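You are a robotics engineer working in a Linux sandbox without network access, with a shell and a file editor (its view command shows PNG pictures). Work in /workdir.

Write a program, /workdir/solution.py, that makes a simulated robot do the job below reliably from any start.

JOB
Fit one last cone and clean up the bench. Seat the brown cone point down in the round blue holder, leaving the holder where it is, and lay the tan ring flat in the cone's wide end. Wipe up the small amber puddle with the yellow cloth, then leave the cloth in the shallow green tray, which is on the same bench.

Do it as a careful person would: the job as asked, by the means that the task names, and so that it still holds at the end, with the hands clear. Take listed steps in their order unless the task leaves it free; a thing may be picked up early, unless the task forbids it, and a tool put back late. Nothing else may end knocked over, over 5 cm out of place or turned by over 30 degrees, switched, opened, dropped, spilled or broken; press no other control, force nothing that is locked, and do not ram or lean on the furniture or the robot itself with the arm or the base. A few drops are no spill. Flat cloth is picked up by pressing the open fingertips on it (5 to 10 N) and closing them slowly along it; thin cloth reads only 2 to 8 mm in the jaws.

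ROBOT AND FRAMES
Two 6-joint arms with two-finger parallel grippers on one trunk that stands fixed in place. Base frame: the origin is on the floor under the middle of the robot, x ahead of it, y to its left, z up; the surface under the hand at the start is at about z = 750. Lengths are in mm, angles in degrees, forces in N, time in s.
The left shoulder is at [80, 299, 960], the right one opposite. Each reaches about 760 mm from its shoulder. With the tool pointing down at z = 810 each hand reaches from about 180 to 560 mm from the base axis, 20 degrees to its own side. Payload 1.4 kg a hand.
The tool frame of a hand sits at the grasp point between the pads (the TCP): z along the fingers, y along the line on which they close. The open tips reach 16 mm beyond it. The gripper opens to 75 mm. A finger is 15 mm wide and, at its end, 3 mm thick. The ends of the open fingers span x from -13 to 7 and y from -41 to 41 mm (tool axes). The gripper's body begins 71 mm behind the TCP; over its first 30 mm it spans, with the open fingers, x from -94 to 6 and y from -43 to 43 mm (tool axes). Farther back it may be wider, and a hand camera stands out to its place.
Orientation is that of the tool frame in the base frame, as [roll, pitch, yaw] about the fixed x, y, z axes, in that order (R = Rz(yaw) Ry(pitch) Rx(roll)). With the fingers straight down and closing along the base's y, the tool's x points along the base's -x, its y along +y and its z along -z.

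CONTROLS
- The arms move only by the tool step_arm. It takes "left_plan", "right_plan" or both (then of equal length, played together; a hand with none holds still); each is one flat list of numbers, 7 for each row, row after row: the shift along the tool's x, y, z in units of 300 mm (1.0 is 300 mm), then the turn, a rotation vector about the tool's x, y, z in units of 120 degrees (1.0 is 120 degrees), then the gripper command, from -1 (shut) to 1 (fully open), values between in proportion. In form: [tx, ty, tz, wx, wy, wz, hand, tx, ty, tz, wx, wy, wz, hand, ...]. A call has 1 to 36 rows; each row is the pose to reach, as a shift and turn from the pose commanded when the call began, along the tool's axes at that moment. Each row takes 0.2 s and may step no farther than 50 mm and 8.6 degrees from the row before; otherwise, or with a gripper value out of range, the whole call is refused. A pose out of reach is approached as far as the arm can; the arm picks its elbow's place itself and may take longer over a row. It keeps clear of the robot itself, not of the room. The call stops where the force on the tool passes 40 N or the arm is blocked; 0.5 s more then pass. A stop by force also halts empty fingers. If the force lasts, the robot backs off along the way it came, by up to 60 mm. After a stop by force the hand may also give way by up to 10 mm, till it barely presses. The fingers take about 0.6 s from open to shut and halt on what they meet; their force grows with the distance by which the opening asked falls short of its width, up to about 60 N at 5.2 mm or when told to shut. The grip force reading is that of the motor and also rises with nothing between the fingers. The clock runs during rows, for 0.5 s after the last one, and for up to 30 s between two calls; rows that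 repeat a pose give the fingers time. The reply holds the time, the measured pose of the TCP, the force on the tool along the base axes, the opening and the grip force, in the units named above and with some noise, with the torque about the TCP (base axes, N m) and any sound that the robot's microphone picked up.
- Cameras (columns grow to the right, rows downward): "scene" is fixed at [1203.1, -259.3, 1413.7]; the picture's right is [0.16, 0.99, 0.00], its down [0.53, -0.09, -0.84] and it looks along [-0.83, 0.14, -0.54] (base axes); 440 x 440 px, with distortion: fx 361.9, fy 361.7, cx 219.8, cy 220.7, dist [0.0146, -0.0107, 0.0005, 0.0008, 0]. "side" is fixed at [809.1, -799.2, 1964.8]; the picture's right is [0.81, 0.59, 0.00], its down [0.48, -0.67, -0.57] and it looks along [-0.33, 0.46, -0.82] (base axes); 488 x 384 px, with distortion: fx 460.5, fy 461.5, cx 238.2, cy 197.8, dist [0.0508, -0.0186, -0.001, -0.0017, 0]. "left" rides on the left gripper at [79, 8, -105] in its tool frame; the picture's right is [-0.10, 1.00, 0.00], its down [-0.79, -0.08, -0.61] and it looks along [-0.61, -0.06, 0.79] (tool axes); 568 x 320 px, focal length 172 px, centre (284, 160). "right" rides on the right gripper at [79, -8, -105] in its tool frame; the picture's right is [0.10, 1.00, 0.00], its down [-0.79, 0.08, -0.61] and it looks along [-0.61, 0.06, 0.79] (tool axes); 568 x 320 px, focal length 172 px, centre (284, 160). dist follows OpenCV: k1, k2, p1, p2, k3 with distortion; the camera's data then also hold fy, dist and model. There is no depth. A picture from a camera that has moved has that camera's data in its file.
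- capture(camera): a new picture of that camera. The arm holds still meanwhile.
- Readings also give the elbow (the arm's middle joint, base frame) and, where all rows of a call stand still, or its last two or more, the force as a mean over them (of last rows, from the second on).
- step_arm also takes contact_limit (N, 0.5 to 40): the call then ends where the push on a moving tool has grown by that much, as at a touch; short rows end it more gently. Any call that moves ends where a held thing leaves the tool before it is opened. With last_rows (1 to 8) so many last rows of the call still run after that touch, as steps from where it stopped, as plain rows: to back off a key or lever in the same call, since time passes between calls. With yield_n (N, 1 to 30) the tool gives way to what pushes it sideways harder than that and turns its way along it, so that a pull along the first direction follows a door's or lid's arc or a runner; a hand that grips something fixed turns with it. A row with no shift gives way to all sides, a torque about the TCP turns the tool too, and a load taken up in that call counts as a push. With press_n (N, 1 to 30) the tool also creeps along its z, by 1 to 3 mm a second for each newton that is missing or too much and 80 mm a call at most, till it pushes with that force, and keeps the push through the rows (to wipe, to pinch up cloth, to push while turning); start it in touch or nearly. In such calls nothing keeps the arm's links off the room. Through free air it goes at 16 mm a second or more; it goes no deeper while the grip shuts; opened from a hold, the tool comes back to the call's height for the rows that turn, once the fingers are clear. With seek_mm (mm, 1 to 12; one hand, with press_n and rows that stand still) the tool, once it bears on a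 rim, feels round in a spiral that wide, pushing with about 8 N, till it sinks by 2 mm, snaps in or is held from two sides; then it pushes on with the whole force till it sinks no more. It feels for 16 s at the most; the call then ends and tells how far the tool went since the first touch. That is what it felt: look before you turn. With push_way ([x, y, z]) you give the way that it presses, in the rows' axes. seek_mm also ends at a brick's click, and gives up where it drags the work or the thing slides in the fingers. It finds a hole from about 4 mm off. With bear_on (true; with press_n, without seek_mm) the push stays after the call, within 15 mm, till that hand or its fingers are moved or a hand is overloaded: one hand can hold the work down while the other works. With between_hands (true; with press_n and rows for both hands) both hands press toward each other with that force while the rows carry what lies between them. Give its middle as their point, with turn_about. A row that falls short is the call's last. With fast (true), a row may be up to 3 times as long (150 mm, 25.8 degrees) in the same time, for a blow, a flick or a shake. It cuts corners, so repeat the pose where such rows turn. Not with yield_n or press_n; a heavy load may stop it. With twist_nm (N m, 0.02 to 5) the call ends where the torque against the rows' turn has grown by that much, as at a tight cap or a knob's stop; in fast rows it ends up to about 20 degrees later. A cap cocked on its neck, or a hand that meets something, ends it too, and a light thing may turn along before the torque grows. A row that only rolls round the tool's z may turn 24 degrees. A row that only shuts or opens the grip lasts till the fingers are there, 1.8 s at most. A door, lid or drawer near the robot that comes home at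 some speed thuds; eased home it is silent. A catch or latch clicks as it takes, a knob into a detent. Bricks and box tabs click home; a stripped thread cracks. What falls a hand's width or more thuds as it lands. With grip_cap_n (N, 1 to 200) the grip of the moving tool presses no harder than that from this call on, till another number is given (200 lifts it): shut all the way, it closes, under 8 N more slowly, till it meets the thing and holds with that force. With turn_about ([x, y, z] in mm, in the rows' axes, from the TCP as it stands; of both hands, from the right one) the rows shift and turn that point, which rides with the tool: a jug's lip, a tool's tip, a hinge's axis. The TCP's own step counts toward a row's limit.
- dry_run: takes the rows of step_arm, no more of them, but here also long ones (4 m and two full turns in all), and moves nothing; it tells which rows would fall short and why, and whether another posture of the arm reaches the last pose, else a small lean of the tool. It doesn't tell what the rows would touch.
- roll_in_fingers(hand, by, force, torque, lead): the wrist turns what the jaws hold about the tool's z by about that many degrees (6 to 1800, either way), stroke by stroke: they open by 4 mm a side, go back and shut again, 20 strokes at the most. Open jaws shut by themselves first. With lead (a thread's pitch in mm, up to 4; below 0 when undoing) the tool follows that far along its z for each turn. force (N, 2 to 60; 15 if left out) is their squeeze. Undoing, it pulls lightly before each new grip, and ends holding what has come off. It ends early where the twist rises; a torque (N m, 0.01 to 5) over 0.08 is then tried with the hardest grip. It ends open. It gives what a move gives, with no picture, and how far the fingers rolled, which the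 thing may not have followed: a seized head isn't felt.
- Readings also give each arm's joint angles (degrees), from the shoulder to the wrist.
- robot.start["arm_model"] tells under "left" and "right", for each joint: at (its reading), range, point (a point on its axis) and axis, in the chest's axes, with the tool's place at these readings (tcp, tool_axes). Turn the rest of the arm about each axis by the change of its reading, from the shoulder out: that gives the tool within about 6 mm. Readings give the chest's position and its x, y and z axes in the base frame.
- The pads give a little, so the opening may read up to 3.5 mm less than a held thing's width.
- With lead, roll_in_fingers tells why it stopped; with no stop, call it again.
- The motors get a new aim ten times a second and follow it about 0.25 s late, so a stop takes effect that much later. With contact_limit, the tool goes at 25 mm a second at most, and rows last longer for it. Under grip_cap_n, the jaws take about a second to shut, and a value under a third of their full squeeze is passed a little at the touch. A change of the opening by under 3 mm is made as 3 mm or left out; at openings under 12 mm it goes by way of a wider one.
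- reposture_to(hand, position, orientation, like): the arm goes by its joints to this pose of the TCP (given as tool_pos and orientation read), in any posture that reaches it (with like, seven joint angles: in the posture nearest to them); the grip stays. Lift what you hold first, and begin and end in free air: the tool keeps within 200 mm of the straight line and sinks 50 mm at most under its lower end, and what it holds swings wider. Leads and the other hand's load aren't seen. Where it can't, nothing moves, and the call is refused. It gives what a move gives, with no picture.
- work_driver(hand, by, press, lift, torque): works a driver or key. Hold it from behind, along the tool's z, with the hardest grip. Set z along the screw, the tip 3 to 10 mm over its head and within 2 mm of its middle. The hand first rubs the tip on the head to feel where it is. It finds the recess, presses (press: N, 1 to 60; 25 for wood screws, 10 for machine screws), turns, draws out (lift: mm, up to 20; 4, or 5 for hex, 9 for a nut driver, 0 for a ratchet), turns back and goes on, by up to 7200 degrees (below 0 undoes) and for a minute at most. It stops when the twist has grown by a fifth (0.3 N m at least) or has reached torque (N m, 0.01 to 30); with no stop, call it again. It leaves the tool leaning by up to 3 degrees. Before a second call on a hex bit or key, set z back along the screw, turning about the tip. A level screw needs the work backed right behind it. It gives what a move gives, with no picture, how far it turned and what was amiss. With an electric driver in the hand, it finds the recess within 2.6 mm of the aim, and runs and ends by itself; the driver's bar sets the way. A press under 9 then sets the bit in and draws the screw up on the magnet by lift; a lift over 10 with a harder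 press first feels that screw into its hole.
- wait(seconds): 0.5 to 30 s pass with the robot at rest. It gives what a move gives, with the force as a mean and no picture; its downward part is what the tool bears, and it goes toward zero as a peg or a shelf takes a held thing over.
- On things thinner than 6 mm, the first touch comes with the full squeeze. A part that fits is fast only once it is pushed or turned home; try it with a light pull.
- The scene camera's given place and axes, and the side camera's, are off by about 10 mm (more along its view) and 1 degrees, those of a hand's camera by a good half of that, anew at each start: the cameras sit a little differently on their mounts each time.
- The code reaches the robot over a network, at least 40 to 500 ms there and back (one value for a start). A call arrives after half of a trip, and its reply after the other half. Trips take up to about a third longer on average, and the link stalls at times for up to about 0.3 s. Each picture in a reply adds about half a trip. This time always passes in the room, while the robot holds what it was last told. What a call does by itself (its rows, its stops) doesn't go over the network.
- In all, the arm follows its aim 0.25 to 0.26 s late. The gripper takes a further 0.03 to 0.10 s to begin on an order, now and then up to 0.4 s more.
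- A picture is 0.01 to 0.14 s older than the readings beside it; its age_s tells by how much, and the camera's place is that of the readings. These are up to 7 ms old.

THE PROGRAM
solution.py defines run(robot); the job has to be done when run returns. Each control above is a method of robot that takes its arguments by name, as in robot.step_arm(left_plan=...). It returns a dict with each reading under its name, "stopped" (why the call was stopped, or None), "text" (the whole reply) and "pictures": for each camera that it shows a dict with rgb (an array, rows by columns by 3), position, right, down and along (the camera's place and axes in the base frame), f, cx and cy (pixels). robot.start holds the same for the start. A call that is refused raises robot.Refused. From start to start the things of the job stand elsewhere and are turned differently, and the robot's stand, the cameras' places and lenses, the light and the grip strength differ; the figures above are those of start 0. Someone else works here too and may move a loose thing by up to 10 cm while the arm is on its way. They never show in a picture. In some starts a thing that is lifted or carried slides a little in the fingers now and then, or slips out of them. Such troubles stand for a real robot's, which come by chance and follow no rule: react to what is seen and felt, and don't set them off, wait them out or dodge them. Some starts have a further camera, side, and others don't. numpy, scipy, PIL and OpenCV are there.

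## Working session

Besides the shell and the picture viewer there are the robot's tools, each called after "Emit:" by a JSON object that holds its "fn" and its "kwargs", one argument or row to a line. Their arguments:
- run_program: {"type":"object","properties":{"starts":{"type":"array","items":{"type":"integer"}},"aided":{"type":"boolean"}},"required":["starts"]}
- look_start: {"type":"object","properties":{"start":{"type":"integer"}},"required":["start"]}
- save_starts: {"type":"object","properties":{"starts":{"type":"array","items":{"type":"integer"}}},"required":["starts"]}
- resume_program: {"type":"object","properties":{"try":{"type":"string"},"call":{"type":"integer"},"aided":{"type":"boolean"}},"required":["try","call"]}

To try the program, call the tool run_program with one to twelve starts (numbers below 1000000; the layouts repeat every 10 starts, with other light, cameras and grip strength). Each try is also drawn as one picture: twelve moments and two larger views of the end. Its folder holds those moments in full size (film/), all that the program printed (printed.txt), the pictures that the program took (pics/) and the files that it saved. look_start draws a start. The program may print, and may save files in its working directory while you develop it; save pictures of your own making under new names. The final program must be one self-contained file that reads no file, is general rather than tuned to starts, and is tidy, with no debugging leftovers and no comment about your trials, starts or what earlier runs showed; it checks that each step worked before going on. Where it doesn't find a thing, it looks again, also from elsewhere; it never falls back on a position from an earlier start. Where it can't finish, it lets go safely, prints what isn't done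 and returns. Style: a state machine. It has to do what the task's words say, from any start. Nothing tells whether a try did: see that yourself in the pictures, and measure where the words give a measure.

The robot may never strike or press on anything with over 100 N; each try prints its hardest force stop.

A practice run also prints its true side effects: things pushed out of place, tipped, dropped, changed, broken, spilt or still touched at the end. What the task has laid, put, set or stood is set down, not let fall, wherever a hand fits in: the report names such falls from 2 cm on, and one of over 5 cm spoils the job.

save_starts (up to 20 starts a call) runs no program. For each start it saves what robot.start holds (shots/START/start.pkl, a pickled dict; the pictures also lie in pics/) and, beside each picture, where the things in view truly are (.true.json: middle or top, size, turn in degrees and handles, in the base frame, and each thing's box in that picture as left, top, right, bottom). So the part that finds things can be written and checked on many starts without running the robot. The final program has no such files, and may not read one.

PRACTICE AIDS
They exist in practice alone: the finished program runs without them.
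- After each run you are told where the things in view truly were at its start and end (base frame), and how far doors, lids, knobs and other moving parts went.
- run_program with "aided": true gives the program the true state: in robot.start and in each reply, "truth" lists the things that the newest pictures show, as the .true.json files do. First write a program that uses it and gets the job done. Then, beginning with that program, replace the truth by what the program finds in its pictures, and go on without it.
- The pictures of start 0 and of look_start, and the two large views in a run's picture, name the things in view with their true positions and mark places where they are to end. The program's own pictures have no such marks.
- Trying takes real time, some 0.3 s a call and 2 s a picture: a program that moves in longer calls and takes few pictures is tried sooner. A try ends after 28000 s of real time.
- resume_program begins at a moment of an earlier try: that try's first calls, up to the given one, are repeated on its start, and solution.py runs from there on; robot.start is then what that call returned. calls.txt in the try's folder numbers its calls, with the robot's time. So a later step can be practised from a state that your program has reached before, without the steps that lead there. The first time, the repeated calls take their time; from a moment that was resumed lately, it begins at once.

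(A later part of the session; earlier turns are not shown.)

```bash
cd /workdir && ls && wc -l src/*.py && cat src/a_geom.py src/b_view.py
```

```text
pics
runs
shots
solution.py
src
src_v0
start0
tools
view
  176 src/a_geom.py
  252 src/b_view.py
   40 src/base0.py
  269 src/c_world.py
  148 src/d_arm.py
  422 src/e_job.py
   17 src/exp1.py
   34 src/exp2.py
   13 src/exp3.py
   47 src/x1.py
   67 src/x2.py
   49 src/x3.py
   21 src/x4.py
   15 src/x5.py
   36 src/z_dev.py
 1606 total
"""Seat the cone in its holder, lay the ring in it, wipe up the puddle, put the cloth in the tray.

Things are found by colour and measured by fitting their outlines.  The same outlines calibrate the
arms and cameras as the job goes on, so that all moves are planned in true bench coordinates.
Lengths are in mm, angles in degrees; a pose is a 4 x 4 matrix.
"""
from collections import namedtuple

import cv2
import numpy as np
from numpy.linalg import inv, norm
from scipy import ndimage
from scipy.spatial import ConvexHull
from scipy.spatial.transform import Rotation

BENCH = 750.0
UP = np.array([0.0, 0.0, 1.0])


class Trouble(Exception):
    """A step cannot be carried on with."""


# ---------------------------------------------------------------- geometry

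def turn(vector):
    return cv2.Rodrigues(np.radians(np.asarray(vector, float)))[0]


def turn_of(matrix):
    return Rotation.from_matrix(matrix[:3, :3]).as_rotvec(degrees=True)


def frame(axes=np.eye(3), at=(0, 0, 0)):
    pose = np.eye(4)
    pose[:3, :3], pose[:3, 3] = axes, at
    return pose


def shift(x=0.0, y=0.0, z=0.0):
    return frame(at=(x, y, z))


def spin(x=0.0, y=0.0, z=0.0):
    return frame(turn((x, y, z)))


def from_six(six):
    return frame(turn(six[3:]), six[:3])


def to_six(pose):
    return np.r_[pose[:3, 3], turn_of(pose)]


def nudged(pose, six):
    """The pose shifted, and turned about its own origin, along the base axes."""
    return frame(turn(six[3:]) @ pose[:3, :3], pose[:3, 3] + six[:3])


def gap(pose, goal):
    """The nudge that takes the pose to the goal."""
    return np.r_[goal[:3, 3] - pose[:3, 3], turn_of(goal[:3, :3] @ pose[:3, :3].T)]


def carry(pose, points):
    return np.asarray(points, float) @ pose[:3, :3].T + pose[:3, 3]


def standing(x, y, yaw, z=BENCH):
    return frame(turn((0, 0, yaw)), (x, y, z))


def pointing_down(at, yaw=0.0, lean=0.0):
    """A tool pose; the fingers lean forward, away from the hand's camera."""
    return frame(turn((0, 0, yaw)) @ np.diag([-1.0, 1.0, -1.0]) @ turn((0, -lean, 0)), at)


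def backed(tool, z):
    """The tool drawn back along its fingers to a height, if it is lower than that."""
    return tool @ shift(z=min(0.0, (z - tool[2, 3]) / tool[2, 2]))


def between(first, last, count):
    """Poses evenly spaced on the straight way from one to another, the last included."""
    return [nudged(first, gap(first, last) * k / count) for k in range(1, count + 1)]


def bearing(vector):
    return np.degrees(np.arctan2(vector[1], vector[0]))


def heading(angle):
    return np.array([np.cos(np.radians(angle)), np.sin(np.radians(angle)), 0.0])


def tilt_of(pose):
    return np.degrees(np.arccos(np.clip(pose[2, 2], -1, 1)))


def wrapped(angle, period=360.0):
    return (angle + period / 2) % period - period / 2


def slopes(function, x, step=1e-3):
    """A function's value and its Jacobian."""
    value = function(x)
    return value, np.array([(function(x + step * e) - value) / step for e in np.eye(len(x))]).T


# ---------------------------------------------------------------- shapes

def polygon(radius, z, sides=6, first=0.0):
    return np.array([radius * heading(first + 360 * k / sides) + z * UP for k in range(sides)])


def rounded_box(half_x, half_y, radius, z):
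    return np.array([radius * heading(90 * k + a) + (sx * (half_x - radius), sy * (half_y - radius), z)
                     for k, (sx, sy) in enumerate(((1, 1), (-1, 1), (-1, -1), (1, -1)))
                     for a in range(0, 91, 15)])


def bulging_hexagon(corners, flats, z):
    """Six arcs, from the distances of their ends and of their middles."""
    ends = polygon(1, 0) * np.c_[corners] + z * UP
    middles = polygon(1, 0, first=30) * np.c_[flats] + z * UP
    return np.concatenate([ends * (1 - t) * (1 - 2 * t) + middles * 4 * t * (1 - t)
                           + np.roll(ends, -1, 0) * t * (2 * t - 1) for t in (0, .2, .4, .6, .8)])


CONE_HEIGHT, CONE_FLAT, CONE_SLOPE = 99.0, 35.3, 19.0
RING_RIM, RING_WIDTH = 14.4, 58.0
RING_TOP = bulging_hexagon([33.7, 32.1, 32.3, 32.2, 33.7, 30.6],
                           [30.0, 29.4, 29.0, 30.5, 28.7, 29.4], RING_RIM)
HOLDER_HEIGHT = 52.0
TRAY_HALF, TRAY_HEIGHT = np.array([129.0, 154.0]), 52.0

# Convex parts in the thing's own frame (origin under its middle), the turn that leaves it alike,
# and the pixels by which its edge shows inside its true outline.
Shape = namedtuple("Shape", "parts period inset")
SHAPES = {
    "cone": Shape([np.r_[polygon(40.6, CONE_HEIGHT), polygon(2.1, 0)]], 60, 0.3),
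    "holder": Shape([np.r_[polygon(40.2, 0, 48), polygon(40.2, 7.2, 48)],
                     np.r_[polygon(27.7, 0, 48), polygon(27.7, HOLDER_HEIGHT, 48)]], 60, 0.3),
    "socket": Shape([polygon(21.6, HOLDER_HEIGHT)], 60, 0.3),
    "ring": Shape([np.r_[RING_TOP, polygon(21.3, 0, 24)]], 60, 0.1),
    "laid ring": Shape([RING_TOP], 60, 0.1),
    "tray": Shape([np.r_[rounded_box(*TRAY_HALF, 20, TRAY_HEIGHT), rounded_box(*TRAY_HALF, 20, 50),
                         rounded_box(*TRAY_HALF - 22, 12, 0)]], 180, -0.3),
}

# A finger's outline as its hand's camera sees it, in tool axes, y counted from the pad's face.
FINGER = np.array([(7.7, 12.9, -30.5), (7.7, 6.9, -16.5), (7.7, 5.0, -8.5), (7.7, 3.7, -0.5),
                   (7.7, 2.6, 5.5), (7.7, 1.5, 11.5), (5.8, 0.2, 14.5), (-3.5, -0.2, 14.5),
                   (-7.0, -0.1, 11.5), (-13.3, 0.1, 5.5), (-19.1, 0.3, -0.5), (-26.6, 0.6, -10.5),
                   (-34.4, 0.8, -20.5), (-46.1, 1.3, -35.5)])
TIP = 16.0


def hand_points(opening):
    """Points all over a hand, in its tool's axes: fingers, body, camera and wrist."""
    pad = opening / 2
    boxes = [((-13, 8), (pad, pad + 5), (-5, TIP)), ((-34, 8), (pad, pad + 13), (-30, -5)),
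             ((-50, 8), (pad, pad + 25), (-55, -30)), ((-94, 8), (0, 50), (-101, -42)),
             ((60, 102), (0, 25), (-125, -90)), ((-140, 10), (0, 45), (-200, -130))]
    half = np.concatenate([np.stack(np.meshgrid(*[np.linspace(low, high, int((high - low) / 14) + 2)
                                                  for low, high in box]), -1).reshape(-1, 3) for box in boxes])
    return np.r_[half, half * (1, -1, 1)]


def clearance(points, name, pose):
    """The least distance of some points from a thing."""
    own = np.c_[carry(inv(pose), points), np.ones(len(points))]
    return min((own @ ConvexHull(part).equations.T).max(1).min() for part in SHAPES[name].parts)


# ---------------------------------------------------------------- pictures

# Hue range and least strength, in the plane of log(R/G) and log(G/B) measured from the bench.
COLOURS = {"cone": (-30, 27, 0.13), "ring": (33, 61, 0.13), "puddle": (61, 79, 0.17),
           "cloth": (79, 100, 0.40), "tray": (135, 180, 0.25), "holder": (-155, -110, 0.20)}
# The mix of R, G and B that rises where a thing ends; shadows don't show in the coloured mixes.
BRIGHTNESS = (0.3, 0.59, 0.11)
EDGE_MIX = {"ring": (-1.6, 0.0, 1.6), "tray": (1.0, -1.0, 0.0), "laid ring": (-0.5, -1.0, 0.0)}

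# Pixels by which a picture's true centre lies up and left of the given one.
CENTRE_SHIFT = np.array([0.2, 0.5])
# The bench seen from above, in square cells.
CELL = 2.0
GRID = np.stack(np.meshgrid(np.arange(130, 850, CELL), np.arange(-680, 680, CELL), indexing="ij"), -1)

Edges = namedtuple("Edges", "points pixels normals")
Fit = namedtuple("Fit", "pose edges match seen")


class View:
    """One picture, its lens, the camera's pose as read and the colour of each pixel."""

    def __init__(self, camera, picture):
        self.camera = camera
        rgb = np.asarray(picture["rgb"], np.float32)
        self.size = np.array(rgb.shape[1::-1])
        self.focal = np.array([picture["f"], picture.get("fy", picture["f"])], float)
        self.centre = np.array([picture["cx"], picture["cy"]], float) - CENTRE_SHIFT
        self.lens = np.array(picture.get("dist", np.zeros(5)), float)
        u, _, vt = np.linalg.svd(np.array([picture["right"], picture["down"], picture["along"]]).T)
        self.pose_read = frame(u @ vt, picture["position"])
        self.pose = self.pose_read
        self.joints = self.opening = None

        logs = np.log(cv2.GaussianBlur(rgb, (0, 0), 1.0) + 6)
        light, red, yellow = logs.mean(2), logs[..., 0] - logs[..., 1], logs[..., 1] - logs[..., 2]
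        pale = (np.abs(red) < 0.25) & (np.abs(yellow) < 0.3)
        bench = pale & (light >= np.percentile(light[pale], 60))
        self.rgb = rgb / np.median(rgb[bench], axis=0)
        self.light, red, yellow = (x - np.median(x[bench]) for x in (light, red, yellow))
        hue, strength = np.degrees(np.arctan2(yellow, red)), np.hypot(red, yellow)
        self.masks = {name: (hue > low) & (hue <= high) & (strength > least)
                      for name, (low, high, least) in COLOURS.items()}
        wide = cv2.GaussianBlur(red, (0, 0), 1.5)
        self.masks["cone"] = (self.masks["cone"] | (self.light < -1.7)) & (wide > 0.12) & (self.light < -0.7)
        for name in ("ring", "puddle", "tray", "holder", "cloth"):
            self.masks[name] &= (self.light > -2.0) & ~self.masks["cone"]
        coloured = np.any(list(self.masks.values()), axis=0)
        self.masks["finger"] = (self.light < -0.85) & ~coloured
        self.masks["laid ring"] = self.masks["ring"]
        self.bare = ~coloured & ~self.masks["finger"]

    def project(self, points):
        """Pixels of points given in the camera's frame."""
        x = points[:, :2] / np.maximum(points[:, 2:], 1.0)
        if self.lens.any():
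            k1, k2, p1, p2, k3 = self.lens
            (u, v), r2 = x.T, np.minimum((x ** 2).sum(1), 1.5)
            gain = 1 + k1 * r2 + k2 * r2 ** 2 + k3 * r2 ** 3
            x = np.c_[u * gain + 2 * p1 * u * v + p2 * (r2 + 2 * u * u),
                      v * gain + p1 * (r2 + 2 * v * v) + 2 * p2 * u * v]
        return x * self.focal + self.centre

    def pixels_of(self, points):
        return self.project(carry(inv(self.pose), points))

    def on_level(self, pixels, z):
        """Where the rays through these pixels meet the level z."""
        x = (np.asarray(pixels, float).reshape(-1, 2) - self.centre) / self.focal
        if self.lens.any():
            x = cv2.undistortPoints(x[:, None], np.eye(3), self.lens)[:, 0]
        rays = np.c_[x, np.ones(len(x))] @ self.pose[:3, :3].T
        return self.pose[:3, 3] + rays * (z - self.pose[2, 3]) / np.minimum(rays[:, 2:], -1e-3)

    def inside(self, pixels, margin=3):
        return ((pixels >= margin) & (pixels <= self.size - 1 - margin)).all(-1)

    @staticmethod
    def sample(image, pixels):
        pixels = pixels.astype(np.float32).reshape(len(pixels), -1, 2)
        return cv2.remap(image.astype(np.float32), pixels[..., 0], pixels[..., 1], cv2.INTER_LINEAR,
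                         borderMode=cv2.BORDER_REPLICATE)

    def overhead(self, mask, z=BENCH):
        """A mask of the picture laid on the bench's grid, as if all of it lay at the level z."""
        near = carry(inv(self.pose), np.c_[GRID.reshape(-1, 2), np.full(GRID.size // 2, z)])
        pixels = self.project(near).reshape(GRID.shape)
        ahead = near[:, 2].reshape(GRID.shape[:2]) > 20
        return (self.sample(mask, pixels) > 0.5) & self.inside(pixels) & ahead

    def blobs(self, name, least=12):
        """Masks of the connected patches of a colour, the largest first."""
        mask = cv2.morphologyEx(self.masks[name].astype(np.uint8), cv2.MORPH_OPEN, np.ones((3, 3)))
        count, labels, stats, _ = cv2.connectedComponentsWithStats(mask)
        order = sorted(range(1, count), key=lambda k: -stats[k, cv2.CC_STAT_AREA])
        return [labels == k for k in order[:12] if stats[k, cv2.CC_STAT_AREA] >= least]

    def silhouette(self, name, pose):
        image = np.zeros(self.light.shape, np.uint8)
        for part in SHAPES[name].parts:
            pixels = np.clip(self.pixels_of(carry(pose, part)), -3000, 3000)
            cv2.fillConvexPoly(image, cv2.convexHull(np.round(pixels * 8).astype(np.int32)), 1, shift=3)
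        return image > 0

    def outline(self, name, relative):
        """Points of a thing that lie on its outline, and the outward normals there."""
        parts = [(part, carry(relative, part)) for part in SHAPES[name].parts]
        if min(near[:, 2].min() for _, near in parts) < 15:
            return np.zeros((0, 3)), np.zeros((0, 2))
        hulls = [cv2.convexHull(self.project(near).astype(np.float32), returnPoints=False)[:, 0]
                 for _, near in parts]
        shapes = [self.project(near[hull]) for (_, near), hull in zip(parts, hulls)]
        points, normals = [], []
        for (part, near), hull, corners in zip(parts, hulls, shapes):
            sides = np.roll(corners, -1, 0) - corners
            lengths = np.maximum(norm(sides, axis=1), 1e-6)
            ends = np.cumsum(lengths)
            along = np.arange(0.5, ends[-1], max(2.0, ends[-1] / 150))
            k = np.searchsorted(ends, along)
            t = (1 - (ends[k] - along) / lengths[k])[:, None]
            pixels = corners[k] + sides[k] * t
            normal = sides[k, ::-1] * (1, -1) / lengths[k, None]
            normal *= np.sign(((pixels - corners.mean(0)) * normal).sum(1))[:, None]
            free = np.ones(len(k), bool)
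            for other in shapes:
                if other is not corners:
                    free &= [cv2.pointPolygonTest(other.astype(np.float32), tuple(p), True) < -2 for p in pixels]
            first, second = hull[k], np.roll(hull, -1)[k]
            t = t * near[first, 2:] / (t * near[first, 2:] + (1 - t) * near[second, 2:])
            points.append((part[first] * (1 - t) + part[second] * t)[free])
            normals.append(normal[free])
        return np.concatenate(points), np.concatenate(normals)

    def edges(self, name, relative, points, normals, reach):
        """The edges in the picture that lie nearest to these points of an outline."""
        if not len(points):
            return Edges(points, normals, normals)
        pixels = self.project(carry(relative, points))
        start, good = np.zeros(len(pixels)), np.ones(len(pixels), bool)
        if name != "socket":
            t = np.arange(-reach - 1, reach + 1.01, 0.5)
            within = self.sample(self.masks[name], pixels[:, None] + normals[:, None] * t[:, None]) > 0.5
            cost = np.where(within[:, :-1] & ~within[:, 1:], np.abs(t[:-1]), np.inf)
            start, good = t[cost.argmin(1)] + 0.25, np.isfinite(cost.min(1))
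        t = np.arange(-4, 4.01, 0.25)
        line = pixels[:, None] + normals[:, None] * (start[:, None] + t)[..., None]
        image = self.rgb @ np.float32(EDGE_MIX.get(name, BRIGHTNESS))
        sideways = normals[:, None, ::-1] * (1, -1)
        profile = np.mean([self.sample(image, line + sideways * k) for k in (-1, 0, 1)], axis=0)
        rise = ndimage.gaussian_filter1d(profile, 2.0, axis=1, order=1) * (np.abs(t) < 2.3)
        k, rows = rise.argmax(1).clip(1, len(t) - 2), np.arange(len(pixels))
        before, peak, after = rise[rows, k - 1], rise[rows, k], rise[rows, k + 1]
        good &= (peak > (0.004 if name == "socket" else 0.008)) & (before > 0) & (after > 0)
        fine = np.clip(0.5 * (before - after) / np.minimum(before - 2 * peak + after, -1e-9), -1, 1)
        found = pixels + normals * (start + t[k] + 0.25 * fine)[:, None]
        good &= self.inside(found)
        beyond = found + 3 * normals
        if name == "socket":
            for side in (beyond, found - 2 * normals):
                good &= self.sample(self.masks["holder"], side)[:, 0] > 0.9
        elif name == "laid ring":
            good &= self.sample(self.light, found + normals * 1.5)[:, 0] < -0.9
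        elif name in EDGE_MIX:
            good &= self.sample(self.light, beyond)[:, 0] > -1.25
        else:
            good &= self.sample(self.light, beyond)[:, 0] > -0.7
        inset = SHAPES[name].inset if name in SHAPES else 0.0
        return Edges(points[good], (found + inset * normals)[good], normals[good])

    def misfit(self, relative, edges):
        return ((self.project(carry(relative, edges.points)) - edges.pixels) * edges.normals).sum(1)

    def thing_edges(self, name, pose, reach):
        relative = inv(self.pose) @ pose
        return self.edges(name, relative, *self.outline(name, relative), reach)

    def finger_edges(self, relative, reach):
        """Edges of both fingers; relative is the tool's pose in the camera's frame."""
        points, normals = [], []
        corners = FINGER if self.opening > 30 else FINGER[:7]
        for side in (1, -1):
            line = (corners + (0, self.opening / 2, 0)) * (1, side, 1)
            pixels = self.project(carry(relative, line))
            for k in range(len(line) - 1):
                step = pixels[k + 1] - pixels[k]
                count = max(1, int(norm(step) / 1.5))
                points += [line[k] + (line[k + 1] - line[k]) * (j + 0.5) / count for j in range(count)]
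                normals += [side * step[::-1] * (-1, 1) / norm(step)] * count
        return self.edges("finger", relative, np.array(points), np.array(normals), reach)

    def agreement(self, name, pose):
        """How well a thing's silhouette and its colour overlap, and what share of it shows."""
        shape, colour = self.silhouette(name, pose), self.masks[name]
        both = (shape & colour).sum()
        if both < 10:
            return 0.0, 0.0
        inner = cv2.erode(shape.astype(np.uint8), np.ones((3, 3))) > 0
        outer = cv2.dilate(shape.astype(np.uint8), np.ones((5, 5))) > 0
        _, labels = cv2.connectedComponents(colour.astype(np.uint8))
        spill = np.isin(labels, np.unique(labels[inner & colour])) & ~outer
        whole = sum(cv2.contourArea(cv2.convexHull(self.pixels_of(carry(pose, part)).astype(np.float32)))
                    for part in SHAPES[name].parts[:1])
        return both / (both + (inner & self.bare).sum() + spill.sum()), both / max(whole, shape.sum())

    def fit(self, name, guess, spread, reaches=(10, 6, 4, 3, 2, 2)):
        """Fit a thing's outline from a guessed pose; spread is the doubt in its six directions."""
        six, to_camera = np.zeros(6), inv(self.pose)
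        for reach in reaches:
            edges = self.thing_edges(name, nudged(guess, six), reach)
            if len(edges.points) < 10:
                return Fit(guess, edges, 0.0, 0.0)
            six = refine(lambda x: self.misfit(to_camera @ nudged(guess, x), edges), six, spread, reach)
        pose = nudged(guess, six)
        close = 1 / (1 + self.misfit(to_camera @ pose, edges) ** 2)
        match, seen = self.agreement(name, pose)
        return Fit(pose, edges, match * close.mean(), seen)

    def best_corner(self, fit, spread, name="ring"):
        """The ring's corners are not quite alike: try each of them in the first one's place."""
        fits = [self.fit(name, fit.pose @ spin(z=angle), spread, (3, 2, 2)) for angle in range(0, 360, 60)]
        return max(fits, key=lambda fit: fit.match)

    def socket_edges(self, holder):
        """The turn of the holder's six-sided socket and its edges, if they show."""
        best = None
        for angle in range(0, 60, 4):
            pose = holder @ spin(z=angle)
            edges = self.thing_edges("socket", pose, 2)
            off = np.abs(self.misfit(inv(self.pose) @ pose, edges))
            score = np.exp(-off ** 2 / 0.5).sum()
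            if best is None or score > best[0]:
                best = score, pose, edges
        score, pose, edges = best
        total = len(self.outline("socket", inv(self.pose) @ pose)[0])
        return (pose, edges) if total >= 28 and score > 0.4 * total else None


def edge_weights(misfit, scale=0.4):
    """Robust weights; neighbouring points of an outline err alike, so many count as few."""
    return 1 / (1 + (misfit / scale) ** 2) / 0.3 ** 2 / max(1.0, len(misfit) / 14)


def refine(misfit, x, spread, reach):
    """A few robust Gauss-Newton steps, with x held to zero as firmly as spread says."""
    prior = np.diag(1 / np.square(np.asarray(spread, float)))
    for _ in range(3):
        value, jacobian = slopes(misfit, x)
        weighted = jacobian.T * edge_weights(value, 0.2 * reach)
        x = x - np.linalg.solve(weighted @ jacobian + prior, weighted @ value + prior @ x)
    return x
```

```bash
cd /workdir && cat src/c_world.py src/d_arm.py
```

```text
# ---------------------------------------------------------------- arm geometry

# Near a straight elbow the readings trail the arm by seconds; such postures are kept away from.
STRAIGHT_ELBOW = 20.0
# Degrees that each joint gives per N m.
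GIVE = np.array([0.72, 0.72, 0.72, 5.7, 5.7, 5.7])


class Chain:
    """An arm's joints, from the model that the robot gives."""

    def __init__(self, start, hand):
        model, chest = start["arm_model"][hand], np.array(start["chest position"], float)
        self.used = [k for k, axis in enumerate(model["axis"]) if norm(axis) > 0.5]
        self.rest = np.array(model["at"], float)[self.used]
        self.limits = np.array(model["range"], float)[self.used]
        self.points = np.array(model["point"], float)[self.used] + chest
        self.axes = np.array([np.divide(model["axis"][k], norm(model["axis"][k])) for k in self.used])
        u, _, vt = np.linalg.svd(np.array(model["tool_axes"], float).T)
        self.tool = frame(u @ vt, model["tcp"] + chest)
        self.shoulder = self.points[0]

    def links(self, joints):
        """The motion of each link from its rest."""
        motions, motion = [], np.eye(4)
        for point, axis, angle in zip(self.points, self.axes, joints - self.rest):
            axes = turn(axis * angle)
            motion = motion @ frame(axes, point - axes @ point)
            motions.append(motion)
        return motions

    def pose(self, joints):
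        return self.links(joints)[-1] @ self.tool

    def room(self, joints):
        return min(*joints - self.limits[:, 0], *self.limits[:, 1] - joints, joints[2] - STRAIGHT_ELBOW)

    def lead(self, joints, push):
        """By how much the joints' orders must lead for the fingertips to push down with a force."""
        links = self.links(joints)
        tip = carry(links[-1] @ self.tool, (0, 0, TIP))
        return GIVE * [link[:3, :3] @ axis @ np.cross(tip - carry(link, point), -UP * push) / 1000
                       for link, point, axis in zip(links, self.points, self.axes)]

    def solve(self, goal, joints=None):
        """Joint angles for a tool pose, and the degrees left to the nearest limit (below 0: none)."""
        scale = np.array([1, 1, 1, 3, 3, 3.0])
        if joints is None:
            joints = np.r_[self.axes[0, 2] * bearing(goal[:3, 3] - self.shoulder), self.rest[1:]]
        for _ in range(40):
            links = self.links(joints)
            pose = links[-1] @ self.tool
            error = gap(pose, goal) * scale
            if norm(error) < 0.02:
                return joints, self.room(joints)
            columns = []
            for link, point, axis in zip(links, self.points, self.axes):
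                axis = link[:3, :3] @ axis
                columns.append(np.r_[np.radians(np.cross(axis, pose[:3, 3] - carry(link, point))), axis] * scale)
            jacobian = np.array(columns).T
            step = np.linalg.solve(jacobian.T @ jacobian + 0.01 * np.eye(6), jacobian.T @ error)
            joints = np.clip(joints + step * min(1.0, 20 / np.abs(step).max()), *self.limits.T)
        return joints, -norm(error)


# ---------------------------------------------------------------- what is known

HANDS = ("left", "right")
THINGS = ("holder", "tray", "cone", "ring")
# Doubt at the start.  An arm: six joint offsets, a shift of its foot, its camera's mount.
ARM_DOUBT = [0.6, 0.6, 0.7, 2.7, 2.7, 2.7, 12, 12, 8, 3.5, 3.5, 5.5, 0.5, 0.5, 0.5]
CAMERA_DOUBT = [7, 7, 12, 0.8, 0.8, 0.8]
HAND_WOBBLE, CAMERA_WOBBLE = [0.6] * 3 + [0.15] * 3, [0.3] * 3 + [0.03] * 3
FREE, CREEP = np.array([300.0, 300.0, 100.0]), np.array([0.15, 0.15, 0.2])


class World:
    """A Kalman filter over the errors of arms and cameras and the places of the standing things."""

    def __init__(self, start):
        self.chains = {hand: Chain(start, hand) for hand in HANDS}
        doubts = {**dict.fromkeys(HANDS, ARM_DOUBT), "scene": CAMERA_DOUBT, "side": CAMERA_DOUBT,
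                  **dict.fromkeys(THINGS, FREE)}
        ends = np.cumsum([len(doubt) for doubt in doubts.values()])
        self.slot = {name: np.arange(end - len(doubt), end) for (name, doubt), end in zip(doubts.items(), ends)}
        self.x = np.zeros(ends[-1])
        self.cov = np.diag(np.concatenate(list(doubts.values())) ** 2.0)
        self.known, self.levels = set(), dict.fromkeys(THINGS, BENCH)
        self.mounts = {hand: inv(pose_read(start, hand)) @ View(hand, start["pictures"][hand]).pose_read
                       for hand in HANDS}

    def place(self, name):
        return standing(*self.x[self.slot[name]], self.levels[name])

    def doubt(self, name):
        return np.sqrt(np.diag(self.cov)[self.slot[name]])

    def correction(self, hand, joints, errors=None):
        """What takes a tool pose as read to the true one."""
        errors = self.x[self.slot[hand]] if errors is None else errors
        chain = self.chains[hand]
        return shift(*errors[6:9]) @ chain.pose(joints + errors[:6]) @ inv(chain.pose(joints))

    def as_read(self, hand, true):
        """What the arm reads at a true tool pose, and the degrees left to its nearest limit."""
        chain = self.chains[hand]
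        joints = chain.solve(true)[0]
        for _ in range(2):
            read = inv(self.correction(hand, joints)) @ true
            joints, room = chain.solve(read, joints)
        return read, room

    def mount(self, hand, errors=None):
        errors = self.x[self.slot[hand]] if errors is None else errors
        return self.mounts[hand] @ from_six(errors[9:])

    def camera(self, view, errors=None):
        errors = self.x[self.slot[view.camera]] if errors is None else errors
        if view.camera in HANDS:
            return self.correction(view.camera, view.joints, errors) @ view.pose_read @ from_six(errors[9:])
        return view.pose_read @ from_six(errors)

    def measure_mount(self, view):
        """Learn from the empty fingers in the picture how the camera sits on its hand."""
        hand, slot = view.camera, self.slot[view.camera][9:]
        doubt, start = np.array(ARM_DOUBT[9:]), self.x[slot]
        six = np.zeros(6)
        for reach in (12, 8, 5, 3, 2, 2):
            edges = view.finger_edges(inv(self.mounts[hand] @ from_six(start + six)), reach)
            if len(edges.points) < 40:
                return

            def misfit(x):
                return view.misfit(inv(self.mounts[hand] @ from_six(start + x)), edges)
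            six = refine(misfit, six, doubt, reach)
        value, jacobian = slopes(misfit, six)
        if np.median(np.abs(value)) < 0.3:
            rows = np.zeros((len(value), len(self.x)))
            rows[:, slot] = jacobian
            self.x, self.cov = informed(self.x, self.cov, rows, jacobian @ six - value, edge_weights(value))

    def update(self, view, fits):
        """Take in the outlines of things that stand on the bench; returns those that were believed."""
        fits = dict(fits)
        while fits:
            x, cov, slots, worst, cost = self.solve(view, fits)
            if cost < 1.0:
                break
            del fits[worst]
        else:
            return set()
        believed = set()
        for name, fit in fits.items():
            old, new = self.slot[name], slots[name]
            if name in self.known:
                rows = np.zeros((3, len(x)))
                rows[:, old], rows[:, new] = -np.eye(3), np.eye(3)
                change = x[new] - x[old]
                change[2] = wrapped(change[2], SHAPES[name].period)
                pixel = norm(fit.pose[:3, 3] - view.pose[:3, 3]) / view.focal[0]
                noise = (np.array([0.3, 0.3, 0.3 if name == "tray" else 2.0]) * pixel) ** 2
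                cov[old, old] += np.square(CREEP)
                if change @ np.linalg.solve(rows @ cov @ rows.T + np.diag(noise), change) < 30:
                    x, cov = informed(x, cov, rows, -change, 1 / noise)
                    believed.add(name)
                    continue
                log("MOVED?", name, change, fit.seen)  #dev
                if fit.seen < 0.6:
                    continue
            order = np.arange(len(x))
            order[old], order[new] = new, old
            x, cov = x[order], cov[np.ix_(order, order)]
            believed.add(name)
        self.known |= believed
        size = len(self.x)
        self.x, self.cov = x[:size], cov[:size, :size]
        view.pose = self.camera(view) @ from_six(x[size:size + 6])
        return believed

    def solve(self, view, fits):
        """The state enlarged by this picture's own pose error and fresh places of the things in it."""
        size, own = len(self.x), self.slot[view.camera]
        wobble = np.arange(size, size + 6)
        slots = {name: size + 6 + 3 * k + np.arange(3) for k, name in enumerate(fits)}
        outlines = {name: fit.edges for name, fit in fits.items()}
        places = []
        for name, fit in fits.items():
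            pose = fit.pose
            socket = view.socket_edges(pose) if name == "holder" else None
            if socket:
                pose = socket[0]
                undo = inv(pose) @ fit.pose
                outer = fit.edges._replace(points=carry(undo, fit.edges.points))
                outlines[name] = Edges(*map(np.concatenate, zip(outer, socket[1])))
            places.append((*pose[:2, 3], bearing(pose[:, 0])))
            if name == "holder":
                round_holder = not socket
        prior = np.concatenate([self.x, np.zeros(6), *places])
        doubts = np.r_[HAND_WOBBLE if view.camera in HANDS else CAMERA_WOBBLE, np.tile(FREE, len(fits))]
        prior_cov = np.zeros((len(prior),) * 2)
        prior_cov[:size, :size], prior_cov[size:, size:] = self.cov, np.diag(doubts ** 2)
        free = np.concatenate([own, wobble, *slots.values()])
        bounds = np.cumsum([len(edges.points) for edges in outlines.values()])[:-1]

        def misfit(part):
            state = prior.copy()
            state[free] = part
            to_camera = inv(self.camera(view, state[own]) @ from_six(state[wobble]))
            if "holder" in fits and round_holder:
                state[slots["holder"][2]] = prior[slots["holder"][2]]
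            return np.concatenate([view.misfit(to_camera @ standing(*state[slots[name]], self.levels[name]), edges)
                                   for name, edges in outlines.items()])

        x = prior
        for scale in (8, 4, 2, 1, 0.5, 0.4, 0.4):
            value, jacobian = slopes(misfit, x[free])
            rows = np.zeros((len(value), len(x)))
            rows[:, free] = jacobian
            weights = np.concatenate([edge_weights(part, scale) for part in np.split(value, bounds)])
            x, cov = informed(prior, prior_cov, rows, rows @ (x - prior) - value, weights)
        left = dict(zip(outlines, (np.percentile(np.abs(part), 70) for part in np.split(misfit(x[free]), bounds))))
        worst = max(left, key=left.get)
        strain = (x - prior)[:size + 6]
        strain = strain @ np.linalg.solve(prior_cov[:size + 6, :size + 6], strain)
        return x, cov, slots, worst, max(left[worst] / 0.8, strain / 60)


def informed(x, cov, rows, change, weights):
    """A Gaussian belief after measuring that rows @ (new x - x) equals change."""
    weighted = rows.T * weights
    cov = np.linalg.solve(np.eye(len(x)) + cov @ weighted @ rows, cov)
    cov = (cov + cov.T) / 2
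    return x + cov @ weighted @ change, cov


def pose_read(reading, hand):
    axes = Rotation.from_euler("xyz", reading[hand + "_orientation"], degrees=True).as_matrix()
    return frame(axes, reading[hand + "_tool_pos"])


# ---------------------------------------------------------------- finding things

MIDDLE_HEIGHT = {"cone": 75.0, "holder": 25.0, "ring": 12.0, "tray": 35.0}


def on_work_area(point):
    return 130 < point[0] < 850 and abs(point[1]) < 680


def find_standing(view, name, hint=None, level=BENCH):
    """The best fit of a thing that stands upright on a level, or None."""
    spread = (100, 100, 12, 3, 3, 30)
    if hint is not None:
        fit = view.fit(name, hint, spread, (5, 3, 2, 2))
        if fit.match > 0.75 and fit.seen > 0.3:
            return view.best_corner(fit, spread) if name == "ring" else fit
    best, period = None, SHAPES[name].period
    for blob in view.blobs(name)[:5]:
        middle = np.argwhere(blob).mean(0)[::-1]
        at = view.on_level(middle, level + MIDDLE_HEIGHT[name])[0]
        if not on_work_area(at) or not 0.25 < blob.sum() / max(view.silhouette(name, standing(*at[:2], 0)).sum(), 1) < 2.5:
            continue
        for yaw in np.arange(0, period, {"holder": period, "tray": 30}.get(name, 20)):
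            fit = view.fit(name, standing(*at[:2], yaw, level), spread, (20, 14, 10, 6, 4, 3, 2, 2)[0 if name == "tray" else 2:])
            if fit.match > 0.6 and fit.seen > 0.4 and (best is None or fit.match > best.match):
                best = fit
    return view.best_corner(best, spread) if best and name == "ring" else best


# ---------------------------------------------------------------- moving and looking

OPEN, MOST_ROWS = 75.0, 36
CLEAR_HEIGHT = BENCH + 150
# Degrees by which friction leaves each joint behind its order, at the least.
FRICTION = np.array([0.12, 0.45, 0.3, 0.15, 0.2, 0.2])
FAST, STEADY, SLOW = (30.0, 7.0), (15.0, 4.0), (5.0, 2.0)


class Cell:
    """The robot, its latest readings and what is known of the bench."""

    def __init__(self, robot):
        self.robot, self.reading = robot, dict(robot.start)
        self.world = World(robot.start)
        self.arms = {hand: Arm(self, hand) for hand in HANDS}
        self.cameras = [camera for camera in robot.start["pictures"] if camera not in HANDS]

    def call(self, control, **arguments):
        reply = getattr(self.robot, control)(**arguments)
        self.reading.update(reply)
        return reply

    def view(self, camera, fresh=True):
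        picture = (self.call("capture", camera=camera) if fresh else self.robot.start)["pictures"][camera]
        view = View(camera, picture)
        if camera in HANDS:
            view.joints, view.opening = self.arms[camera].joints, self.arms[camera].opening
        view.pose = self.world.camera(view)
        return view

    def survey(self, view, names):
        """Measure these standing things in a picture; returns those that were found."""
        world = self.world
        fits = {name: find_standing(view, name, world.place(name) if name in world.known else None,
                                    world.levels[name])
                for name in names}
        found = world.update(view, {name: fit for name, fit in fits.items() if fit})
        log("survey", view.camera, {n: (round(f.match, 2), round(f.seen, 2), n in found) for n, f in fits.items() if f}, *[(n, world.x[world.slot[n]]) for n in found])  #dev
        return found


class Arm:
    """One arm, moved to true poses of its tool."""

    def __init__(self, cell, hand):
        self.cell, self.hand = cell, hand
        self.chain = cell.world.chains[hand]
        self.lag = np.zeros(6)
        self.asked_opening = OPEN

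    @property
    def joints(self):
        return np.array(self.cell.reading[self.hand + "_joint angles"])[self.chain.used]

    @property
    def opening(self):
        return self.cell.reading[self.hand + "_gripper_width"]

    @property
    def force(self):
        return np.array(self.cell.reading[self.hand + "_ft_force"])

    @property
    def pose(self):
        return self.cell.world.correction(self.hand, self.joints) @ pose_read(self.cell.reading, self.hand)

    def outward(self, point):
        """The bearing of a point from the shoulder."""
        return bearing(np.subtract(point[:2], self.chain.shoulder[:2]))

    def room(self, pose):
        return self.cell.world.as_read(self.hand, pose)[1]

    def play(self, steps, openings=None, **options):
        """Play rows, each a shift and turn in the tool's axes; returns why it stopped, or None."""
        openings = [self.asked_opening] * len(steps) if openings is None else openings
        rows = [np.r_[step[:3] / 300, step[3:] / 120, 2 * opening / OPEN - 1]
                for step, opening in zip(steps, openings)]
        self.asked_opening = openings[-1]
        return self.cell.call("step_arm", **{self.hand + "_plan": np.ravel(rows).tolist()}, **options)["stopped"]

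    def joints_for(self, goal):
        """The joints' readings at a true pose."""
        target, room = self.cell.world.as_read(self.hand, goal)
        if room < 0:
            raise Trouble(f"the {self.hand} hand can't reach {goal[:3, 3].round()}")
        return self.chain.solve(target)[0]

    def order(self):
        """The pose that the arm is being told to hold."""
        return self.chain.pose(self.chain.solve(pose_read(self.cell.reading, self.hand), self.joints)[0] + self.lag)

    def move(self, goal, pace=FAST, rest=1, opening=None, push=0.0, **options):
        """Go straight to a pose, allowing for the joints' friction; returns why it stopped, or None."""
        then = self.joints_for(goal)
        target = self.chain.pose(then)
        way = gap(pose_read(self.cell.reading, self.hand), target)
        before = self.chain.solve(nudged(target, -way * min(1.0, 15 / max(norm(way), 1e-6))), then)[0]
        trend = np.tanh((then - before) / 0.3)
        lag = self.chain.lead(then, push) + FRICTION * trend
        lag += np.clip(self.lag, -FRICTION, FRICTION) * (1 - np.abs(trend))
        whole = to_six(inv(self.order()) @ self.chain.pose(then + lag))
        self.lag = lag
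        stretch = abs(np.diff(1 / np.sin(np.radians([self.joints[2], then[2]]) / 2))[0])
        count = int(np.ceil(max(norm(whole[:3]) / pace[0], norm(whole[3:]) / pace[1], 9 * stretch, 1)))
        count = min(count, MOST_ROWS - rest)
        if opening is not None:
            self.asked_opening = opening
        stopped = self.play([whole * min(k + 1, count) / count for k in range(count + rest)], **options)
        log("move", self.hand, goal[:3, 3], "off", gap(goal, self.pose), "F", self.force, "w", self.opening, "el", self.joints[2], stopped or "")  #dev
        return stopped

    def follow(self, goals, pushes):
        """Pass through poses, one for each row, pushing down with the given forces."""
        start = inv(self.order())
        joints = [self.joints_for(goal) for goal in goals]
        leads = [self.chain.lead(then, push) for then, push in zip(joints, pushes)]
        self.lag = leads[-1]
        return self.play([to_six(start @ self.chain.pose(then + lead)) for then, lead in zip(joints, leads)])

    def rise(self, pace=FAST):
        if self.pose[2, 3] < CLEAR_HEIGHT - 10:
            self.move(backed(self.pose, CLEAR_HEIGHT), pace, rest=0)

    def travel(self, goal, pace=FAST, **options):
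        """Go above a pose, at a height that clears all that stands on the bench."""
        self.rise(pace)
        return self.move(backed(goal, CLEAR_HEIGHT), pace, **options)

    def settle(self, goal, within=0.8, pace=STEADY, tries=6, **options):
        """Go to a pose and correct until the readings agree with it."""
        for _ in range(tries):
            stopped = self.move(goal, pace, rest=2, **options)
            off = gap(self.pose, goal)
            if stopped or (norm(off[:3]) < within and norm(off[3:]) < within):
                return stopped
        return None

    def grip(self, opening, rows=1, rest=1, **options):
        """Bring the fingers to an opening over so many rows."""
        start = self.opening if opening > self.asked_opening else self.asked_opening
        openings = [*np.linspace(start, opening, rows + 1)[1:], *[opening] * rest]
        stopped = self.play([np.zeros(6)] * len(openings), openings, **options)
        log("grip", self.hand, opening, "->", self.opening, self.cell.reading[self.hand + "_gripper_force"], "F", self.force, stopped or "")  #dev
        return stopped
```

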